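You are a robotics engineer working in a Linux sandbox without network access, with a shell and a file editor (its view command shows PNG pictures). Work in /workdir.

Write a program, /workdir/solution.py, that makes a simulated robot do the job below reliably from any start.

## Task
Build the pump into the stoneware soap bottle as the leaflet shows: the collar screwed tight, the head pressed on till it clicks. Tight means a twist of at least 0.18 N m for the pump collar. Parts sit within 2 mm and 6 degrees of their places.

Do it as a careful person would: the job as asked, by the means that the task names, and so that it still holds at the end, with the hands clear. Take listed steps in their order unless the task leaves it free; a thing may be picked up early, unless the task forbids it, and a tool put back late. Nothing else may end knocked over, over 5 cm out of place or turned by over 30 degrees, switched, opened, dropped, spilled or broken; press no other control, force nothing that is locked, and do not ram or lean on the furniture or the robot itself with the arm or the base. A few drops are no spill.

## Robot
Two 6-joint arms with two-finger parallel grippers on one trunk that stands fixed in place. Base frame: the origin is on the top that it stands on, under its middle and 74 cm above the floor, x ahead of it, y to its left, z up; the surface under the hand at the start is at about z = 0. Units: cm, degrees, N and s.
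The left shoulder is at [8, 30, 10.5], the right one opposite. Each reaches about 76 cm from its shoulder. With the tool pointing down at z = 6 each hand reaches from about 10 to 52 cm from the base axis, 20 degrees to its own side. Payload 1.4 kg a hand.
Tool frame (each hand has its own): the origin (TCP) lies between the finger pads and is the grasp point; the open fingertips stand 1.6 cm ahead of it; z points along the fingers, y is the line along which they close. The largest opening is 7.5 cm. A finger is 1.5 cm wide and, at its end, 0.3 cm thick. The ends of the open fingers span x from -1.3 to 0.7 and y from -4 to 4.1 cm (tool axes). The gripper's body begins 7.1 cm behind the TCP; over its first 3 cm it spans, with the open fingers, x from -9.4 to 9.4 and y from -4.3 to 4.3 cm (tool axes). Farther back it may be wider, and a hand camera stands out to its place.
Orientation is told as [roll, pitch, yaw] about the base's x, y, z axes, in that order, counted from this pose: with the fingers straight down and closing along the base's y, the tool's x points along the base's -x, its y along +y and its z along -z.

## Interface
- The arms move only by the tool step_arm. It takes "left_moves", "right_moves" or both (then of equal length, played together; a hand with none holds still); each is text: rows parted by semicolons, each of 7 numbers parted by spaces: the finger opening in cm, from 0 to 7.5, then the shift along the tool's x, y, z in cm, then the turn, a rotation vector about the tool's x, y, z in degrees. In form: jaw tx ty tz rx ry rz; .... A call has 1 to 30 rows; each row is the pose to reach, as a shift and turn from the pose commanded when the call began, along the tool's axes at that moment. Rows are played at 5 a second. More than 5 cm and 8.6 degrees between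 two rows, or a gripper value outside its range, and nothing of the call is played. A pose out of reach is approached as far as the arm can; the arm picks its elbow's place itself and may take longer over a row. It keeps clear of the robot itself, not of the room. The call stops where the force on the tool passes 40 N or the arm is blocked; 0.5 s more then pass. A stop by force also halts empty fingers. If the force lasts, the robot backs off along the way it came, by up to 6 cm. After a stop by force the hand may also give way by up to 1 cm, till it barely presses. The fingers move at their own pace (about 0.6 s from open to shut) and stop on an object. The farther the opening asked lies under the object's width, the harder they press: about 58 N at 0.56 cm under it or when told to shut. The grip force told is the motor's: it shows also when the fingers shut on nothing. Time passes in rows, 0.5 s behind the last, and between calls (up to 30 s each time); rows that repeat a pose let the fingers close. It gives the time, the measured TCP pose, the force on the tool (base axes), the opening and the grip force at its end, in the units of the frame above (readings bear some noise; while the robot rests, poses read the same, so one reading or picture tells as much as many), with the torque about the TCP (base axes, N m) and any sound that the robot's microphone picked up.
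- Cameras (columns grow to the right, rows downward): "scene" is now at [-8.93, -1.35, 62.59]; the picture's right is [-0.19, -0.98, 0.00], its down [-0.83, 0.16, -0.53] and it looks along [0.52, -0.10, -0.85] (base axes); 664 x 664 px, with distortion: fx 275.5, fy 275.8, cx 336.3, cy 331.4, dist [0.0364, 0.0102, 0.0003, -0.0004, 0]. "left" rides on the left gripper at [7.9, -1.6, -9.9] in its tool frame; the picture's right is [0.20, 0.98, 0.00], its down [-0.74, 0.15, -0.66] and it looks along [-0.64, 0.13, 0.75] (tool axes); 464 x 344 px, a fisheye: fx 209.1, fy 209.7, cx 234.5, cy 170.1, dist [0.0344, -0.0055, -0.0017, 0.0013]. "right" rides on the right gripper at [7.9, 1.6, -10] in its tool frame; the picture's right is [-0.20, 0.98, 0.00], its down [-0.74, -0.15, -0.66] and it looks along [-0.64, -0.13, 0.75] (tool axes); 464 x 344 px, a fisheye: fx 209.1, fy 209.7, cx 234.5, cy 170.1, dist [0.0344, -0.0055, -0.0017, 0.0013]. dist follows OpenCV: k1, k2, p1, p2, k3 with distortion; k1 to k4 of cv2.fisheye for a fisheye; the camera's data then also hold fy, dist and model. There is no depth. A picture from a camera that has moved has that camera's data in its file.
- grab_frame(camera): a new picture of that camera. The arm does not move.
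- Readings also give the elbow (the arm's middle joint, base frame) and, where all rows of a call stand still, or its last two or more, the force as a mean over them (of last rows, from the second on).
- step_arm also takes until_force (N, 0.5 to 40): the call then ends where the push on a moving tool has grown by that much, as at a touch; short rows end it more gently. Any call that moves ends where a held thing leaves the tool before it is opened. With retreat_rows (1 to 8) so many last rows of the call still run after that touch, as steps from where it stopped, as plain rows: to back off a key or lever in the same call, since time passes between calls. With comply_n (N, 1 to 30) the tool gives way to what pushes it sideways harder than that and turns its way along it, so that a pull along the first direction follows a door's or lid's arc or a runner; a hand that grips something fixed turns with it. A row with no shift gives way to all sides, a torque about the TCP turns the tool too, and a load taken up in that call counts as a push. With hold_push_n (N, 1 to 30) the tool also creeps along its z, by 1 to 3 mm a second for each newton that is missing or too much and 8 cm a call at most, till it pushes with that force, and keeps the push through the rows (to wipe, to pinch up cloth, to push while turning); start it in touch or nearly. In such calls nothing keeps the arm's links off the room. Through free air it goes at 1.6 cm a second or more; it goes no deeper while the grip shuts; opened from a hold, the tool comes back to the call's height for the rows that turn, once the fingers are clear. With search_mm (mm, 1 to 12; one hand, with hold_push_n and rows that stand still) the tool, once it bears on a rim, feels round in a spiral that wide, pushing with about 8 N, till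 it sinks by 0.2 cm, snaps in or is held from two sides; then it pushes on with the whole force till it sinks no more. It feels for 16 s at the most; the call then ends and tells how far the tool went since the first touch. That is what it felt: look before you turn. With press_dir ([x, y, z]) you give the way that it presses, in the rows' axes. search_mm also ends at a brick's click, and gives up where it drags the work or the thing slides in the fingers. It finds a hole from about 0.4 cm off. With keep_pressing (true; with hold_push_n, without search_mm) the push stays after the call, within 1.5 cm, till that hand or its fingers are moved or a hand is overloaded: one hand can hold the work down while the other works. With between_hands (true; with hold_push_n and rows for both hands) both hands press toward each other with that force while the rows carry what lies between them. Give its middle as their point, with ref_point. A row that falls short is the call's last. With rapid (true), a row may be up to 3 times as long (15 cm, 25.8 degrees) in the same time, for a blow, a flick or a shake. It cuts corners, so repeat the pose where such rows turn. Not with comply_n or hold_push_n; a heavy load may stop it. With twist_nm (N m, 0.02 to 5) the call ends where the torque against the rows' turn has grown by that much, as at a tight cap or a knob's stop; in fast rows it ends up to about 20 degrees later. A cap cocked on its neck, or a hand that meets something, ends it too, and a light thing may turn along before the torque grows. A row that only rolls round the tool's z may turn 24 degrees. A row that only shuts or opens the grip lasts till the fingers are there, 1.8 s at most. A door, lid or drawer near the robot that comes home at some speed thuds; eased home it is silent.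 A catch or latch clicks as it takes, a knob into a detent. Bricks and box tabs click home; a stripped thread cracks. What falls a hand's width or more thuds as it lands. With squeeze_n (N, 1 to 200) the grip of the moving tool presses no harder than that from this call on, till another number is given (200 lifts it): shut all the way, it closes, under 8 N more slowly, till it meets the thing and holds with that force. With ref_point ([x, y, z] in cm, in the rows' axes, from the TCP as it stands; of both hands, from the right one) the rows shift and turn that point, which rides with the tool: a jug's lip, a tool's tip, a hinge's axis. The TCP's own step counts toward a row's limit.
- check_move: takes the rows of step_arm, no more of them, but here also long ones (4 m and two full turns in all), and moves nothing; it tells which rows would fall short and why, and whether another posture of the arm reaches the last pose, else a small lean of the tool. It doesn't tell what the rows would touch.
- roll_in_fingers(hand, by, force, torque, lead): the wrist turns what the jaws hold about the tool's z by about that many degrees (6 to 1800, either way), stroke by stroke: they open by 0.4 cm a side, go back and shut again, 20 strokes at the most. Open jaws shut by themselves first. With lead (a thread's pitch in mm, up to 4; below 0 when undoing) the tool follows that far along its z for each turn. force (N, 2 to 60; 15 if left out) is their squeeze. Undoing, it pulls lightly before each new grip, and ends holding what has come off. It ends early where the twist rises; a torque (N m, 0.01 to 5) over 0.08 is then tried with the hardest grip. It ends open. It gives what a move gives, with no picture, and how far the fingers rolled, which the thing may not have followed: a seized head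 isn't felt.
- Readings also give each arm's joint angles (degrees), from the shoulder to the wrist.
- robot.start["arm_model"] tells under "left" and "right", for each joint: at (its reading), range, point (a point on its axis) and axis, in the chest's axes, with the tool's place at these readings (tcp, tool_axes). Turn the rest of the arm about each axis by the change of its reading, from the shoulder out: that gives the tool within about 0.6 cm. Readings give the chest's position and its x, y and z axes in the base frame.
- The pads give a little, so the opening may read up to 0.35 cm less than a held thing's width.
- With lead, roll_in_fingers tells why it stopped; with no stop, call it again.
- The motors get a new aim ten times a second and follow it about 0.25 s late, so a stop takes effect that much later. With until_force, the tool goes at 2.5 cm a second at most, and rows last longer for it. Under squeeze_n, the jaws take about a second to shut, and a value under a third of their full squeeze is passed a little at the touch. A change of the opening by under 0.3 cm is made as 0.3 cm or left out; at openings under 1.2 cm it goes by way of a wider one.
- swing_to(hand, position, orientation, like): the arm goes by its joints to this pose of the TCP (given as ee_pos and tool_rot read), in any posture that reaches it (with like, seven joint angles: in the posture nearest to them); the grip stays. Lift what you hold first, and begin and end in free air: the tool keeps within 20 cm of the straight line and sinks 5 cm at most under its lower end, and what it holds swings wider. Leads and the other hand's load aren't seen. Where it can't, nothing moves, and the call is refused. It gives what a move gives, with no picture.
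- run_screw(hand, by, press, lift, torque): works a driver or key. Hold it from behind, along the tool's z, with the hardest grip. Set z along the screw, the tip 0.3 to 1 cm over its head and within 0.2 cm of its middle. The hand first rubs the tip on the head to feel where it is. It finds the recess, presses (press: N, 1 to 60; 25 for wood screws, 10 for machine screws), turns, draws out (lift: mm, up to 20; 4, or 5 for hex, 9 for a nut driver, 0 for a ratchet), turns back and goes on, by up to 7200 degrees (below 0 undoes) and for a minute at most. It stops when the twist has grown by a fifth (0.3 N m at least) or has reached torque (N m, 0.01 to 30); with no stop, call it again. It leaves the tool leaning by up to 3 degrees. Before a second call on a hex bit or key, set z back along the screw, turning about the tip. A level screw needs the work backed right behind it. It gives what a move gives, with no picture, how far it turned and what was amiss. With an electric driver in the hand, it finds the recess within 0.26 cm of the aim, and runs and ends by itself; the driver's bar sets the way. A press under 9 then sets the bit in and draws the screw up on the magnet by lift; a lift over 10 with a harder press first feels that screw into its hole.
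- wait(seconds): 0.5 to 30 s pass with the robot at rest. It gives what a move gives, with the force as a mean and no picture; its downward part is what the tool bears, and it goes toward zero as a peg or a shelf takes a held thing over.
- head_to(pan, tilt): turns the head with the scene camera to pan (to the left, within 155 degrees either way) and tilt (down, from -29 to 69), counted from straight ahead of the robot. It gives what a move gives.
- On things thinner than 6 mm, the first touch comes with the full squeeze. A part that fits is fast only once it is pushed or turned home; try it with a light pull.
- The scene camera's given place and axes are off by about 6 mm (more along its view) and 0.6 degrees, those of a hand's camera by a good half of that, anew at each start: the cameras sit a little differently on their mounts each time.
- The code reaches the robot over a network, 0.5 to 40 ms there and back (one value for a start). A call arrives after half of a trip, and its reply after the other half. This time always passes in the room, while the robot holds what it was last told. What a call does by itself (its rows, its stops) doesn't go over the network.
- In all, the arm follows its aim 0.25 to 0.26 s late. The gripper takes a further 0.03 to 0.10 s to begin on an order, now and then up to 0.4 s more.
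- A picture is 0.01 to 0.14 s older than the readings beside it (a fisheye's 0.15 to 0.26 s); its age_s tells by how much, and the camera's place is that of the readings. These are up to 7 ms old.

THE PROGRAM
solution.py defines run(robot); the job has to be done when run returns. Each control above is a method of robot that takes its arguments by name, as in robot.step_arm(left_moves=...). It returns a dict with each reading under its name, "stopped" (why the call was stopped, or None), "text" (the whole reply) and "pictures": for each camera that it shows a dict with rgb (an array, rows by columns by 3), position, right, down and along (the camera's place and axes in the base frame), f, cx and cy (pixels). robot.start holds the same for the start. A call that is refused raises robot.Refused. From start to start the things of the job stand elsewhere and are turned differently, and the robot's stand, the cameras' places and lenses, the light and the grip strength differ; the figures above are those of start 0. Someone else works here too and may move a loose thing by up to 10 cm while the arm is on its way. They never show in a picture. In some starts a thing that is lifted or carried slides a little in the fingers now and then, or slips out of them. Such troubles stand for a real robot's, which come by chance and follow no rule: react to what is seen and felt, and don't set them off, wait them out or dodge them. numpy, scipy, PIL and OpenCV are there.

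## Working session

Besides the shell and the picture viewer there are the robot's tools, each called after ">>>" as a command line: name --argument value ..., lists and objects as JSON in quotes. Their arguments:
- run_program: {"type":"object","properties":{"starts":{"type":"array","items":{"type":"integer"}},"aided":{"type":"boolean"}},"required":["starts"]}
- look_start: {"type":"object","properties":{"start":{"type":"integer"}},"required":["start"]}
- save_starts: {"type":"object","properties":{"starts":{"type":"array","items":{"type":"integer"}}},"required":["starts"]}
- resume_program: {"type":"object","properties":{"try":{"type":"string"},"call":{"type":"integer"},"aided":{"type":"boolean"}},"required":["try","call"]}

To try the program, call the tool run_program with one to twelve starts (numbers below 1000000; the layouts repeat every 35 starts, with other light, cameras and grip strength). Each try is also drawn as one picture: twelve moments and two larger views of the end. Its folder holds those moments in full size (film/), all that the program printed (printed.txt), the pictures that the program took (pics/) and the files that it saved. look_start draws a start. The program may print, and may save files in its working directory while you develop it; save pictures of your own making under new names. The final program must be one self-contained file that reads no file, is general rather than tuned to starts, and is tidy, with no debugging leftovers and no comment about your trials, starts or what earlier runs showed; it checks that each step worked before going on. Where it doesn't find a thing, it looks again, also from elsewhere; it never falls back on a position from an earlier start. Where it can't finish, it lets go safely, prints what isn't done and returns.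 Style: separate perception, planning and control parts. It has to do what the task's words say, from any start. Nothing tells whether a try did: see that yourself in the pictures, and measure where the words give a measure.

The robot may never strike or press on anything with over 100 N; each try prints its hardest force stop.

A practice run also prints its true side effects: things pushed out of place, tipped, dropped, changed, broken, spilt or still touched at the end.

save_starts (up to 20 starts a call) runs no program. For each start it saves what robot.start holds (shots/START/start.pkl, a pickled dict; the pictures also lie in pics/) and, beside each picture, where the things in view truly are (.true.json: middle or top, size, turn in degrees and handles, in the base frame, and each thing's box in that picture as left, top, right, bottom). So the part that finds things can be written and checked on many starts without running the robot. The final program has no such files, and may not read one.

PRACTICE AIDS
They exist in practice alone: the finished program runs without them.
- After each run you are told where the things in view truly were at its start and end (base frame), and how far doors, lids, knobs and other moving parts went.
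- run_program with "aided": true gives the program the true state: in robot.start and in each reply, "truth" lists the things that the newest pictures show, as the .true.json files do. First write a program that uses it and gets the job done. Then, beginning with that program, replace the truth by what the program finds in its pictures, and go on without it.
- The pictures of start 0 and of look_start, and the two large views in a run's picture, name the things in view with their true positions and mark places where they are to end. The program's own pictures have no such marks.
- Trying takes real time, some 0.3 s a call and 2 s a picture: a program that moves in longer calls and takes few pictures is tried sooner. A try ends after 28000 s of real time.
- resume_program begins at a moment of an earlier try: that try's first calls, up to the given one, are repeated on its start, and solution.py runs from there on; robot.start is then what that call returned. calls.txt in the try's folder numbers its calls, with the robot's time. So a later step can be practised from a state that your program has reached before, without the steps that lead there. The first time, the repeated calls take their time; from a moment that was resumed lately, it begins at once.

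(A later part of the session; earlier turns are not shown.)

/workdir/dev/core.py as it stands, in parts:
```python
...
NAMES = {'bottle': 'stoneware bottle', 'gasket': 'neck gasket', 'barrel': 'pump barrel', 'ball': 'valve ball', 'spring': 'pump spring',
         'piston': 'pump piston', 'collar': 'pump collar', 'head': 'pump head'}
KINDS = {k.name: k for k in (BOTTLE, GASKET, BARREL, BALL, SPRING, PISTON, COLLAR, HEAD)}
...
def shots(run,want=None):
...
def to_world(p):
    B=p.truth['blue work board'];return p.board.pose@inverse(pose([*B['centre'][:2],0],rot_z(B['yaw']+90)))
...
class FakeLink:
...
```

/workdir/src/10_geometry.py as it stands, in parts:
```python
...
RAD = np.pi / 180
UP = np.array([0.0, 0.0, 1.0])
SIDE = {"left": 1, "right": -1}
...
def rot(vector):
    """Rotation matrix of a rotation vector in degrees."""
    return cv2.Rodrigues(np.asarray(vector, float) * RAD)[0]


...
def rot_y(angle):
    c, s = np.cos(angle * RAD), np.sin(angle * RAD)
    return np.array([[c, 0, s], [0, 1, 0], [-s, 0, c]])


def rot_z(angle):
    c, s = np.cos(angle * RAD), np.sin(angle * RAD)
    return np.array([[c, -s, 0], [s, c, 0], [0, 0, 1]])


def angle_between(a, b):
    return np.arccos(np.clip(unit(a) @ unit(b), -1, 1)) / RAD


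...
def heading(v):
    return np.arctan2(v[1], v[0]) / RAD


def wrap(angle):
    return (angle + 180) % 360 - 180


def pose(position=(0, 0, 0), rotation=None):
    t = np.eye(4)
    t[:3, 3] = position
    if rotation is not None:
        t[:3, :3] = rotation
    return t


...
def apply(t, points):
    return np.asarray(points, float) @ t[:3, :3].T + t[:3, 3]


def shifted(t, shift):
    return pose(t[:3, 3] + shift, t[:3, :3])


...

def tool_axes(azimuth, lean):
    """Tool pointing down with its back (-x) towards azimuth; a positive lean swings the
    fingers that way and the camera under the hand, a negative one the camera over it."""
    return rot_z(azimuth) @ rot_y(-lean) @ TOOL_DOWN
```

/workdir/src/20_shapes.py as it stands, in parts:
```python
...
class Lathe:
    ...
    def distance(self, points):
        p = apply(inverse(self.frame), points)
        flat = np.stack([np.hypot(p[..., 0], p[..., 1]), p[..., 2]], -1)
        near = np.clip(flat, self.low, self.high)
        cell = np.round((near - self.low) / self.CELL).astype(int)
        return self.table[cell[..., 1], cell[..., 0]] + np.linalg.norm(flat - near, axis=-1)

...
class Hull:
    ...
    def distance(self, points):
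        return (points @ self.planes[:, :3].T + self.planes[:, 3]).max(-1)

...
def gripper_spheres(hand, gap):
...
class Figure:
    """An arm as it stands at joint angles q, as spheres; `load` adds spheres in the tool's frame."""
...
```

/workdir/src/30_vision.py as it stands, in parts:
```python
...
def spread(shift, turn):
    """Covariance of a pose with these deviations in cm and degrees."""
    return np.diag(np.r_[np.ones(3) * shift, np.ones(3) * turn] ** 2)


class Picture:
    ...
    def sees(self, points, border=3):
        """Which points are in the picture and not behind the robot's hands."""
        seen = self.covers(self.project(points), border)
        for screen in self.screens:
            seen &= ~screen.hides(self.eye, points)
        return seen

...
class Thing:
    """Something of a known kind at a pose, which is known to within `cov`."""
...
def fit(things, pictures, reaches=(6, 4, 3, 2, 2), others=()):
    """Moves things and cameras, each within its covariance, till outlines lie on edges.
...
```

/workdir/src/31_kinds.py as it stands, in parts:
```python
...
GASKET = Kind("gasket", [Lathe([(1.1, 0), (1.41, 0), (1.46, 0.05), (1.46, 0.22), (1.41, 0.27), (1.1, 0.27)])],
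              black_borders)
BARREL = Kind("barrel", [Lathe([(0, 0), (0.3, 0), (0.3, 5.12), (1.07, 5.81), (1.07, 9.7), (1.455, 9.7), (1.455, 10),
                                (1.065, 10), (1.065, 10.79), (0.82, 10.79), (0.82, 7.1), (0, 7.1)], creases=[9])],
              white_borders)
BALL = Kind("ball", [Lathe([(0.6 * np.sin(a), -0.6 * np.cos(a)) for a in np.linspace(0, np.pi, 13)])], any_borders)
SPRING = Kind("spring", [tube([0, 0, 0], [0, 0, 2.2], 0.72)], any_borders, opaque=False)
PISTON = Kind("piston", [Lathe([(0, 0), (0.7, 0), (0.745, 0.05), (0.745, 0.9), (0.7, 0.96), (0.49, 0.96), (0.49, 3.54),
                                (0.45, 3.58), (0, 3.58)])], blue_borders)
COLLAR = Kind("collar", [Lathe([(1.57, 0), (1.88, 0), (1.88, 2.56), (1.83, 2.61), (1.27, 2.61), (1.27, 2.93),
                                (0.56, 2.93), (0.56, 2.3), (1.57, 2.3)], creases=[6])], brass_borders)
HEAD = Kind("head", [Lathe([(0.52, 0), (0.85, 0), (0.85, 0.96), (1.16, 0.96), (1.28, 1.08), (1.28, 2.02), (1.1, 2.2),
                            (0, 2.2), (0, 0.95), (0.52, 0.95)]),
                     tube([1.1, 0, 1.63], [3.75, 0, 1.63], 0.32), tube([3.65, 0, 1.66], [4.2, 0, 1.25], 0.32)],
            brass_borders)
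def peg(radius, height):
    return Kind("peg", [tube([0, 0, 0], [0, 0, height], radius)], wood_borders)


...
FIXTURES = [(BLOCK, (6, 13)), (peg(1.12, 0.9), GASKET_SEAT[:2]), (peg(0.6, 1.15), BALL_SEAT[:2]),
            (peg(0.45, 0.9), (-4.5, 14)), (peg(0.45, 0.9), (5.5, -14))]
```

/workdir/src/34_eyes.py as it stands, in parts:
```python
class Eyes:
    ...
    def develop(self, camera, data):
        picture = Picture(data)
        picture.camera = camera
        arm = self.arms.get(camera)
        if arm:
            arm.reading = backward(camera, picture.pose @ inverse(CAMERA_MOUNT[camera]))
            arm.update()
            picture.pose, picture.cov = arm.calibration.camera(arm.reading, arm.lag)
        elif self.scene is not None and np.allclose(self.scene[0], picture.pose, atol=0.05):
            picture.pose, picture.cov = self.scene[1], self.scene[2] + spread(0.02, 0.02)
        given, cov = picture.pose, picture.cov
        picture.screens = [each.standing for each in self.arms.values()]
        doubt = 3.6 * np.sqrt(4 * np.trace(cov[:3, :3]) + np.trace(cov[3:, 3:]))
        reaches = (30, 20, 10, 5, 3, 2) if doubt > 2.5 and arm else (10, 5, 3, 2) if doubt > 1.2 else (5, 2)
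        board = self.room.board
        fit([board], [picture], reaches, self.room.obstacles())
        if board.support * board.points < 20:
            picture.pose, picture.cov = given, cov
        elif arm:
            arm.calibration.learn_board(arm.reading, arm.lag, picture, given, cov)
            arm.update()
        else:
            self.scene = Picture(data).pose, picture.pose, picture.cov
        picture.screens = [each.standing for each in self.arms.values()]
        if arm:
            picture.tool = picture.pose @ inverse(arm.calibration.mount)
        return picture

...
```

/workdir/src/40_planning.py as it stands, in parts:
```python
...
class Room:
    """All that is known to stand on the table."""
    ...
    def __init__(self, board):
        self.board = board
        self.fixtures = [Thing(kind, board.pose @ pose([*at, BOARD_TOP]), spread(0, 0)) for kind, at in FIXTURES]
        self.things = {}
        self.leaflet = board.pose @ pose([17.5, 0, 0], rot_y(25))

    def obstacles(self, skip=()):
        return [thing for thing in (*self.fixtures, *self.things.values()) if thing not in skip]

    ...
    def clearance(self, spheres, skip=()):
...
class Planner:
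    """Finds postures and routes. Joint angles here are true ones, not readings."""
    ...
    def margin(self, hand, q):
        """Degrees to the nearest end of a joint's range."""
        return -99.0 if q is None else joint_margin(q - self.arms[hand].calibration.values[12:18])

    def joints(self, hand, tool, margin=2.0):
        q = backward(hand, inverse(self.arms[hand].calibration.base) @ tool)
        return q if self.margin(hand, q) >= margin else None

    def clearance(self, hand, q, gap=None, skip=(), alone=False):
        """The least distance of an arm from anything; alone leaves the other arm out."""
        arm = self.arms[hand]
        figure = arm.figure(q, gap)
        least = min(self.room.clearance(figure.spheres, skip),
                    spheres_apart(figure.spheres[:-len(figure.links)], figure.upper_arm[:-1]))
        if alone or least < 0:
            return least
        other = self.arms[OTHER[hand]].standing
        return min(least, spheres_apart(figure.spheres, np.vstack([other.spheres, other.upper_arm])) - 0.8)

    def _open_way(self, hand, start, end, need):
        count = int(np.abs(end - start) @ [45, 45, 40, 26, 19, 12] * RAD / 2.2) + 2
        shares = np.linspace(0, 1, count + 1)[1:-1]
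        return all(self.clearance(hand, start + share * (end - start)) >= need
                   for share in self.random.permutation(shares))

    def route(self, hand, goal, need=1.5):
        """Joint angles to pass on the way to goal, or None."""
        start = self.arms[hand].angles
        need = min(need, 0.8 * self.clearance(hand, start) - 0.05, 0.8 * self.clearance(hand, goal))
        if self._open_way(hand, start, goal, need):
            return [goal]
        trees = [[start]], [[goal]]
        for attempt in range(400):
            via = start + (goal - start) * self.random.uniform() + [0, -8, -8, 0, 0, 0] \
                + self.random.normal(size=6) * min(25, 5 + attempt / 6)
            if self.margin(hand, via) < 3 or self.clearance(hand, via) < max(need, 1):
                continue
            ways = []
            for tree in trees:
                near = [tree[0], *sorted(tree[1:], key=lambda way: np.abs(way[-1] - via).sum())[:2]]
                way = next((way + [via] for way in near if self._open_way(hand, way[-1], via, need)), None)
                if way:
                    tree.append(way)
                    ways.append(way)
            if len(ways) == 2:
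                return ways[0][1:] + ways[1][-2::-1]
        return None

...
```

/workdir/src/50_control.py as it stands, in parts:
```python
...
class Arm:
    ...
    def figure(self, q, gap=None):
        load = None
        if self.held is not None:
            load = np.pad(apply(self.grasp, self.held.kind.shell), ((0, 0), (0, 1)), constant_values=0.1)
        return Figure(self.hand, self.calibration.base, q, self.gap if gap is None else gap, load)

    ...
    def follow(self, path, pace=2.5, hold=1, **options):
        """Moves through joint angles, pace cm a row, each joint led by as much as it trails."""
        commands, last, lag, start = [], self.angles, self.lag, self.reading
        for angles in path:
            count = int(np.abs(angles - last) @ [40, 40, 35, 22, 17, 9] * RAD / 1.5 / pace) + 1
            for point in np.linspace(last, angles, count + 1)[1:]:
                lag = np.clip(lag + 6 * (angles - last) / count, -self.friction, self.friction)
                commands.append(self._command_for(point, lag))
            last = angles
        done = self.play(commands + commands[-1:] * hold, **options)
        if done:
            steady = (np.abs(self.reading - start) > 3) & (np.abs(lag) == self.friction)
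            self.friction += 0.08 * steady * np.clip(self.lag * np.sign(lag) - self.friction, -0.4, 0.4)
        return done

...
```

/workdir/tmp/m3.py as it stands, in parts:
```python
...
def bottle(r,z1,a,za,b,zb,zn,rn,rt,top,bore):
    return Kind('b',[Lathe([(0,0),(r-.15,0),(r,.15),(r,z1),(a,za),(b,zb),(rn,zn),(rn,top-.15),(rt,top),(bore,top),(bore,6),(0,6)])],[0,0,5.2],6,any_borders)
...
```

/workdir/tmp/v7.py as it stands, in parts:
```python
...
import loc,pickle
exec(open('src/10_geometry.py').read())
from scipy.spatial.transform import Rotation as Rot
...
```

View /workdir/tmp/o.png

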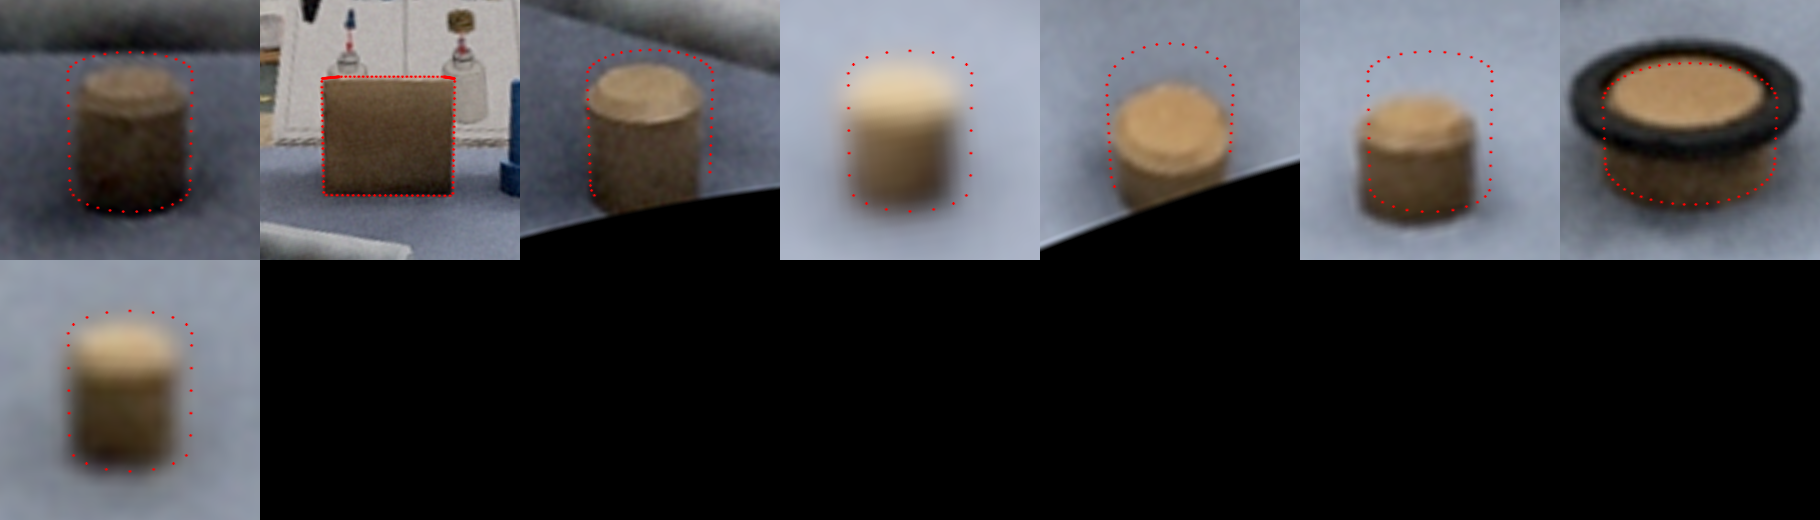

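```bash
cd /workdir; python3 - <<'E'
def sub(f,a,b):
    s=open(f).read(); assert a in s,(f,a); open(f,'w').write(s.replace(a,b))
sub('src/31_kinds.py','(peg(0.45, 0.9), (-4.5, 14)), (peg(0.45, 0.9), (5.5, -14))','(peg(0.42, 0.82), (-4.5, 14)), (peg(0.42, 0.6), (5.5, -14))')
sub('src/40_planning.py','rot_y(25))','rot_y(20))')
sub('src/40_planning.py','''    def _open_way(self, hand, start, end, need):
        count = int(np.abs(end - start) @ [45, 45, 40, 26, 19, 12] * RAD / 2.2) + 2
        shares = np.linspace(0, 1, count + 1)[1:-1]
        return all(self.clearance(hand, start + share * (end - start)) >= need
                   for share in self.random.permutation(shares))

    def route(self, hand, goal, need=1.5):
        """Joint angles to pass on the way to goal, or None."""
        start = self.arms[hand].angles
        need = min(need, 0.8 * self.clearance(hand, start) - 0.05, 0.8 * self.clearance(hand, goal))
        if self._open_way(hand, start, goal, need):
            return [goal]
''','''    def route(self, hand, goal, need=2.0):
        """Joint angles to pass on the way to goal, or None. Near its ends a route may be as tight as they are."""
        start = self.arms[hand].angles
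        ends = [(end, min(self.clearance(hand, end), need) - 0.25) for end in (start, goal)]

        def roomy(q):
            return self.clearance(hand, q) >= min(need, *[tight + 0.06 * sweep(q - end) for end, tight in ends])

        def open_way(a, b):
            shares = np.linspace(0, 1, int(sweep(b - a) / 2.0) + 3)[1:-1]
            return all(roomy(a + share * (b - a)) for share in self.random.permutation(shares))

        if open_way(start, goal):
            return [goal]
''')
sub('src/40_planning.py','''            via = start + (goal - start) * self.random.uniform() + [0, -8, -8, 0, 0, 0] \\
                + self.random.normal(size=6) * min(25, 5 + attempt / 6)
            if self.margin(hand, via) < 3 or self.clearance(hand, via) < max(need, 1):
''','''            share = np.clip(self.random.uniform(-0.3, 1.3), 0, 1)
            scatter = self.random.uniform(0.2, 1) * min(28, 7 + attempt / 5)
            via = start + (goal - start) * share + scatter * (self.random.normal(size=6) - [0, 0.8, 0.8, 0, 0, 0])
            if self.margin(hand, via) < 3 or not roomy(via):
''')
sub('src/40_planning.py','if self._open_way(hand, way[-1], via, need))','if open_way(way[-1], via))')
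sub('src/40_planning.py','''        least = min(self.room.clearance(figure.spheres, skip),''','''        least = min(self.room.clearance(figure.spheres, (arm.held, *skip)),''')
sub('src/10_geometry.py','''def tool_axes(''','''def sweep(change):
    """About how many cm the hand travels, at most, when its joints change by so many degrees."""
    return np.abs(change) @ [45, 45, 40, 26, 19, 12] * RAD


def tool_axes(''')
sub('src/50_control.py','count = int(np.abs(angles - last) @ [40, 40, 35, 22, 17, 9] * RAD / 1.5 / pace) + 1','count = int(sweep(angles - last) / 1.75 / pace) + 1')
sub('src/34_eyes.py','''        fit([board], [picture], reaches, self.room.obstacles())
''','''        fit([board], [picture], reaches[:-1], self.room.obstacles())
        picture.pose, found = given, picture.pose
''') if 0 else None
E
cat > src/44_grasps.py <<'E'


# ======================================================================================
# PLANNING 2: the steps of the leaflet, and how to take hold of each part for them
# ======================================================================================

PAD = np.array([0.05, 0, 1.0])  # the middle of a fingertip
PAD_CORNERS = np.array([[0.65, 0, 1.6], [-0.55, 0, 1.6]])


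class Step:
    """A part's way into the bottle. All heights are those of its origin over the bottle's foot.

    grip: the height on the part at which it is pinched, its width there, how far the fingers may
    reach below that, and the squeeze. guide: the thing that it is lined up with. gates: where it
    is lined up on the way down, as (height, point of the part to centre, tolerance)."""

    def __init__(self, kind, grip, guide, gates, release, seat):
        self.kind, self.name, self.guide = kind, kind.name, guide
        self.height, self.width, self.overhang, self.squeeze = grip
        self.gates, self.release, self.seat = gates, release, seat

    def hold(self, spin, lean):
        """The tool's pose in the part's frame."""
        axes = tool_axes(spin, lean)
        down = -axes[2]
        pad = PAD + down * (((PAD_CORNERS - PAD) @ down).max() - self.overhang)
        return pose(UP * self.height - axes @ pad, axes)


STEPS = [Step(GASKET, (0.14, 2.92, 0.38, 3), "bottle", [(11.5, 0, 0.2), (10.72, 0, 0.07)], 10.72, 10.4),
         Step(BARREL, (9.85, 2.9, 0.55, 15), "bottle", [(12.0, 0, 0.3), (6.0, 5.5, 0.12)], 1.7, 1.0),
         Step(BALL, (0, 1.2, 0.4, 6), "barrel", [(13.3, 0, 0.25), (12.45, 0, 0.12)], 12.45, 7.4),
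         Step(SPRING, (1.7, 1.45, 0.55, 4), "barrel", [(12.8, 0, 0.2), (12.0, 0, 0.045)], 11.0, 8.1),
         Step(PISTON, (3.0, 0.98, 0.8, 10), "barrel", [(12.8, 0, 0.2), (12.0, 0, 0.04)], 10.45, 10.3),
         Step(COLLAR, (1.7, 3.76, 0.85, 20), "barrel", [(15.0, 0, 0.3), (12.2, 2.0, 0.05)], 10.2, 9.2),
         Step(HEAD, (1.6, 2.56, 0.6, 15), "piston", [(14.9, 0, 0.2), (14.15, 0, 0.035)], 13.5, 13.0)]


class Way:
    """One way to take a part and to bring it to its goal."""

    def __init__(self, hand, hold, opening, rise, cost):
        self.hand, self.hold, self.opening, self.rise, self.cost = hand, hold, opening, rise, cost


class Grasps:
    """Chooses hand, direction and lean of a grip so that both ends of a carry are within reach."""

    SPINS, LEANS = np.arange(0, 360, 15), np.arange(-90, 91, 7.5)

    def __init__(self, planner):
        self.planner, self.room = planner, planner.room

    def strain(self, hand, tools, gap, need, skip=()):
        """How awkward the worst of these poses is; infinite if one can't be taken."""
        postures = [self.planner.joints(hand, tool, 3) for tool in tools]
        if any(q is None for q in postures):
            return np.inf
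        worst = 0
        for q in postures:
            room = self.planner.clearance(hand, q, gap, skip, alone=True)
            if room < need:
                return np.inf
            worst = max(worst, max(0, 12 - self.planner.margin(hand, q)) / 6 + max(0, -42 - q[2]) / 8
                        + 4 * max(0, need + 0.35 - room) + self.planner.crowding(hand, q))
        return worst

    def taking(self, hand, step, thing, hold):
        """The strain of taking a part with this hold, the opening to use and the height to come from."""
        tool = thing.pose @ hold
        if tool[2, 2] > -0.4 or self.planner.joints(hand, tool, 3) is None:
            return np.inf, 0, 0
        shut = gripper_spheres(hand, step.width)
        if (thing.distance(apply(tool, shut[:, :3])) - shut[:, 3]).min() < -0.06:
            return np.inf, 0, 0
        top = apply(thing.pose, thing.kind.shell)[:, 2].max()
        rise = max(2.2, top - apply(tool, PAD_CORNERS)[:, 2].min() + 1.2)
        tools = [shifted(tool, UP * rise * share) for share in (0, 0.4, 1)]
        for spare, cost in ((1.3, 0), (0.8, 1.0)):
            strain = self.strain(hand, tools, step.width + spare, 0.35, [thing])
            if strain < np.inf:
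                return strain + cost, step.width + spare, rise
        return np.inf, 0, 0

    def fitting(self, hand, step, hold):
        """The least strain of bringing a part held thus into the bottle, and the part's turn for it."""
        foot = self.room.things["bottle"].position
        heights = sorted({step.gates[0][0] + 1, step.gates[-1][0], step.release})
        mates = [self.room.things[name] for name in self.room.built]
        spins = self.SPINS - heading(-hold[:3, 1]) + 90
        return min((self.strain(hand, [pose(foot + UP * z, rot_z(spin)) @ hold for z in heights], step.width + 1,
                                0.35, [*mates, self.room.things[step.name]]), spin) for spin in spins)

    def ways(self, step, thing, hands=tuple(SIDE)):
        """All ways from where the part lies straight into the bottle, the best first."""
        found = []
        for hand in hands:
            for lean in self.LEANS:
                fitting = None
                for spin in self.SPINS:
                    hold = step.hold(spin, lean)
                    strain, opening, rise = self.taking(hand, step, thing, hold)
                    if strain < np.inf:
                        fitting = self.fitting(hand, step, hold)[0] if fitting is None else fitting
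                        if fitting == np.inf:
                            break
                        tool = thing.pose @ hold
                        askew = abs(tool[2, 1]) * 4 + angle_between(tool[:3, 2], -UP) / 90
                        found.append(Way(hand, hold, opening, rise, strain + fitting + askew))
        return sorted(found, key=lambda way: way.cost)
E
python3 - <<'E'
def sub(f,a,b):
    s=open(f).read(); assert a in s,(f,a); open(f,'w').write(s.replace(a,b))
sub('/workdir/src/40_planning.py','''    def route(self''','''    def crowding(self, hand, q):
        """A cost for coming near anything with more than the fingertips."""
        arm = self.arms[hand]
        spheres = Figure(hand, arm.calibration.base, q, 3).spheres
        return max(0, 1.8 - self.room.clearance(spheres[spheres[:, 3] > 0.7], [arm.held]))

    def route(self''')
sub('/workdir/src/40_planning.py','''        self.things = {}
''','''        self.things = {}
        self.built = ["bottle"]
''')
E
cat > dev/truth.py <<'E'
def truth_thing(name, T, W, pictures, others=()):
    """A Thing from the practice truth; ambiguous turns are settled by the pictures."""
    K = KINDS[name]; c = apply(W, T['centre']); mid = K.middle
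    if T['tilt'] < 3 and name != 'head': return Thing(K, pose(c - mid), spread(.15, 1))
    cands = []
    if name == 'head':
        for az in (range(0, 360, 30) if 3 < T['tilt'] < 177 else [0]):
            Rm = rot(rot_z(az)[:, 0] * T['tilt'])
            for sp in range(0, 360, 30 if T['tilt'] > 20 else 90):
                R = Rm @ rot_z(T['yaw'] + sp) if T['tilt'] < 177 else rot_z(T['yaw'] + sp) @ Rm
                if T['tilt'] <= 20 or abs(wrap(4 * (heading(R[:, 0]) - T['yaw']))) < 60: cands.append(W[:3, :3] @ R)
    else:
        cands = [W[:3, :3] @ rot_z(T['yaw'] + az) @ rot_y(T['tilt']) for az in range(0, 360, 90 if T['tilt'] > 70 else 30)]
    P = sorted([p for p in pictures if p.sees(c[None]).all()], key=lambda p: np.linalg.norm(p.eye - c))[:3]
    best = None
    for R in cands:
        at = pose(c - R @ mid, R)
        lowest = apply(at, K.shell)[:, 2].min()
        if name == 'head' and lowest < -.35: continue
        t = Thing(K, at, spread(.2, 5))
        if not P: return t
        fit([t], [copy.copy(p) for p in P], (5, 3, 2), others)
        if best is None or t.support > best.support: best = t
    return best
E
cat > tmp/g1.py <<'E'
import sys; sys.path.insert(0,'/workdir/dev')
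from core import *
exec(open('/workdir/dev/truth.py').read())
for r in ['013_start2','013_start3','013_start15','013_start19','013_start33','012_start0']:
    P=shots(r);L=FakeLink(P[0]);room=Room(P[0].board);pl=Planner(room,L.arms);G=Grasps(pl)
    for n in KINDS: room.things[n]=truth_thing(n,(P[0].truth.get(NAMES[n]) or P[-1].truth[NAMES[n]]),to_world(P[0]),P)
    for st in STEPS:
        t=time.time();W=G.ways(st,room.things[st.name]);th=room.things[st.name]
        def d(w):
            q=pl.joints(w.hand,th.pose@w.hold);return '%s %.1f lean %.0f open %.1f'%(w.hand,w.cost,np.degrees(np.arctan2(-w.hold[2,0],-w.hold[2,2])),w.opening),q.round(0)
        print(r,st.name,th.position,th.axis,len(W),'%.1fs'%(time.time()-t),*(d(W[0]) if W else ()))
        th.pose=pose(room.things['bottle'].position+UP*st.seat);room.built.append(st.name)
E
python3 tmp/g1.py
```

```text
013_start2 gasket [28.24  4.76  2.17] [0. 0. 1.] 195 1.4s left 0.3 lean -23 open 4.2 [-67.  12.  29.  46.  22.  99.]
013_start2 barrel [45.21 12.37  1.7 ] [-0.18  0.98 -0.03] 26 0.4s left 0.0 lean 90 open 4.2 [  -5.   25.    9.   57.   -2. -105.]
013_start2 ball [ 27.71 -10.74   2.9 ] [0. 0. 1.] 204 1.3s left 0.3 lean 23 open 2.5 [-65.  39. -20.  61.  20. -63.]
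013_start2 spring [25.55  8.97  1.2 ] [0. 0. 1.] 188 1.3s left 0.3 lean 23 open 2.8 [-51.  -1.  35.  42.  17. -49.]
013_start2 piston [ 35.7  -13.45   1.21] [0. 0. 1.] 137 1.0s right 0.3 lean 23 open 2.3 [ 31.   8.  24.  40. -11.  29.]
013_start2 collar [49.05  6.09  1.86] [ 1.   -0.09  0.  ] 0 0.0s
013_start2 head [ 26.46 -25.35  -0.11] [-0.01  0.    1.  ] 43 0.5s right 0.3 lean 30 open 3.9 [ 21. -28.  60.  32. -17.  32.]
013_start3 gasket [23.73 -1.12  2.17] [0. 0. 1.] 189 1.4s right 0.1 lean 7 open 4.2 [55. 19. 12. 55. -5. 55.]
013_start3 barrel [18.26  3.34  2.18] [ 0.47  0.88 -0.02] 25 0.4s left 1.0 lean 90 open 4.2 [-35.  -3.  40.  53.  -2. -97.]
013_start3 ball [ 23.16 -16.62   2.9 ] [0. 0. 1.] 165 1.3s right 0.2 lean 15 open 2.5 [ 37. -12.  43.  50.  12. -52.]
013_start3 spring [41.39  3.43  1.2 ] [0. 0. 1.] 95 0.8s right 0.3 lean 23 open 2.8 [ 45.  42. -24.  56. -15.  43.]
013_start3 piston [28.51  1.72  1.21] [0. 0. 1.] 193 1.1s right 0.2 lean 15 open 2.3 [ 55.  25.   0.  57. -12.  54.]
013_start3 collar [13.71 -2.36  0.51] [-0.33 -0.01  0.94] 49 1.0s right 0.3 lean -38 open 5.1 [57. 18. 22. 59. 17. 59.]
013_start3 head [ 46.54 -11.05   1.96] [ 0.09  0.09 -0.99] 0 0.0s
013_start15 gasket [28.21 14.94  2.16] [0. 0. 1.] 196 1.2s left 0.2 lean 15 open 4.2 [-34.  -1.  35.  44.   8. -33.]
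013_start15 barrel [42.54  0.3   1.72] [-0.02 -1.    0.09] 26 0.5s right 0.1 lean -75 open 4.2 [ 31.  35. -11.  62.   9. -58.]
013_start15 ball [26.67 -0.46  2.9 ] [0. 0. 1.] 201 1.4s left 0.3 lean 23 open 2.5 [-55.  12.  20.  35.  -2.   4.]
013_start15 spring [17.85 13.64  0.51] [-0.99 -0.09  0.07] 0 0.3s
013_start15 piston [34.9  17.67  1.21] [0. 0. 1.] 143 1.0s left 0.3 lean 23 open 2.3 [-25.   2.  30.  38.   9. -23.]
013_start15 collar [ 21.91 -13.71   0.44] [-0.03 -0.36  0.93] 115 0.9s left 0.3 lean 38 open 5.1 [-69.  43. -23.  57. -10.  28.]
013_start15 head [23.16 23.05  1.14] [-0.01 -0.02  1.  ] 47 0.6s left 0.3 lean 23 open 3.9 [-15. -20.  50.  54. -21.  74.]
013_start19 gasket [28.66 19.38  2.16] [0. 0. 1.] 184 1.0s left 0.2 lean 15 open 4.2 [-25.  -5.  39.  43.   6. -24.]
013_start19 barrel [38.9   2.18  1.62] [ 0.51 -0.85  0.1 ] 5 0.2s right 0.6 lean -75 open 4.2 [ 34.  42. -24.  71.  10. -87.]
013_start19 ball [25.68  4.16  2.9 ] [0. 0. 1.] 206 1.2s left 0.3 lean 23 open 2.5 [ -57.   17.   14.   65.   21. -103.]
013_start19 spring [38.02 25.25  1.2 ] [0. 0. 1.] 10 0.5s left 0.5 lean 38 open 2.8 [ -3.  -6.  45.  17. -16.  22.]
013_start19 piston [29.91  0.49  1.21] [0. 0. 1.] 167 1.3s left 0.4 lean -38 open 2.3 [-73.  23.  19.  47.  37.  93.]
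013_start19 collar [44.82 12.01  1.23] [0. 0. 1.] 62 0.7s left 0.3 lean 23 open 5.1 [-26.  27.   2.  41.   9. -25.]
013_start19 head [20.18 25.53  0.04] [-0.1   0.02  1.  ] 16 0.5s left 2.2 lean 23 open 3.9 [ -7. -29.  58.  62. -22. 104.]
013_start33 gasket [23.35  9.49  2.17] [0. 0. 1.] 217 1.2s left 0.2 lean 15 open 4.2 [-50.   0.  34.  46.  11. -49.]
013_start33 barrel [24.8  14.52  2.28] [ 0.44  0.9  -0.01] 28 0.3s left 0.0 lean 90 open 4.2 [ -5.   1.  36.  54.  -1. -69.]
013_start33 ball [22.63 -6.02  2.9 ] [0. 0. 1.] 199 1.1s left 0.3 lean 23 open 2.5 [-65.  18.  13.  37.   1.  -5.]
013_start33 spring [17.26  8.62  1.2 ] [0. 0. 1.] 164 1.1s left 0.3 lean 23 open 2.8 [-56.  -2.  36.  59. -23.  95.]
013_start33 piston [33.43 10.52  1.21] [0. 0. 1.] 116 1.0s left 0.5 lean 30 open 2.3 [-27.  12.  19.  53. -30.  76.]
013_start33 collar [ 39.78 -18.11   1.23] [0. 0. 1.] 103 0.7s right 0.3 lean 30 open 5.1 [ 22.   6.  31.  25. -11.  20.]
013_start33 head [ 21.88 -21.44   0.64] [-0.94 -0.08  0.34] 0 0.2s
012_start0 gasket [29.17 10.29  2.17] [0. 0. 1.] 183 1.1s left 0.3 lean -23 open 4.2 [-19.   8.  35.  46. -23. -95.]
012_start0 barrel [39.06 17.31  1.31] [0.98 0.15 0.13] 0 0.1s
012_start0 ball [27.18 -5.12  2.9 ] [0. 0. 1.] 184 1.1s left 0.3 lean 23 open 2.5 [-56.  25.   3.  47. -17.  47.]
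012_start0 spring [46.15 13.91  1.2 ] [0. 0. 1.] 28 0.5s left 0.9 lean 23 open 2.8 [-22.  26.   2.  40.   2.  -7.]
012_start0 piston [26.65 -0.83  1.21] [0. 0. 1.] 176 1.0s left 0.3 lean 23 open 2.3 [-59.  18.  11.  50.  19. -57.]
012_start0 collar [ 37.45 -19.46   0.66] [-0.02 -0.37  0.93] 53 0.6s right 0.4 lean 38 open 5.1 [ 18.  16.  17.  60. -15. 106.]
012_start0 head [ 41.81 -10.11   1.16] [-0.01 -0.01  1.  ] 43 0.5s left 0.4 lean 30 open 3.9 [-51.  46. -28.  46.  15. -26.]
```

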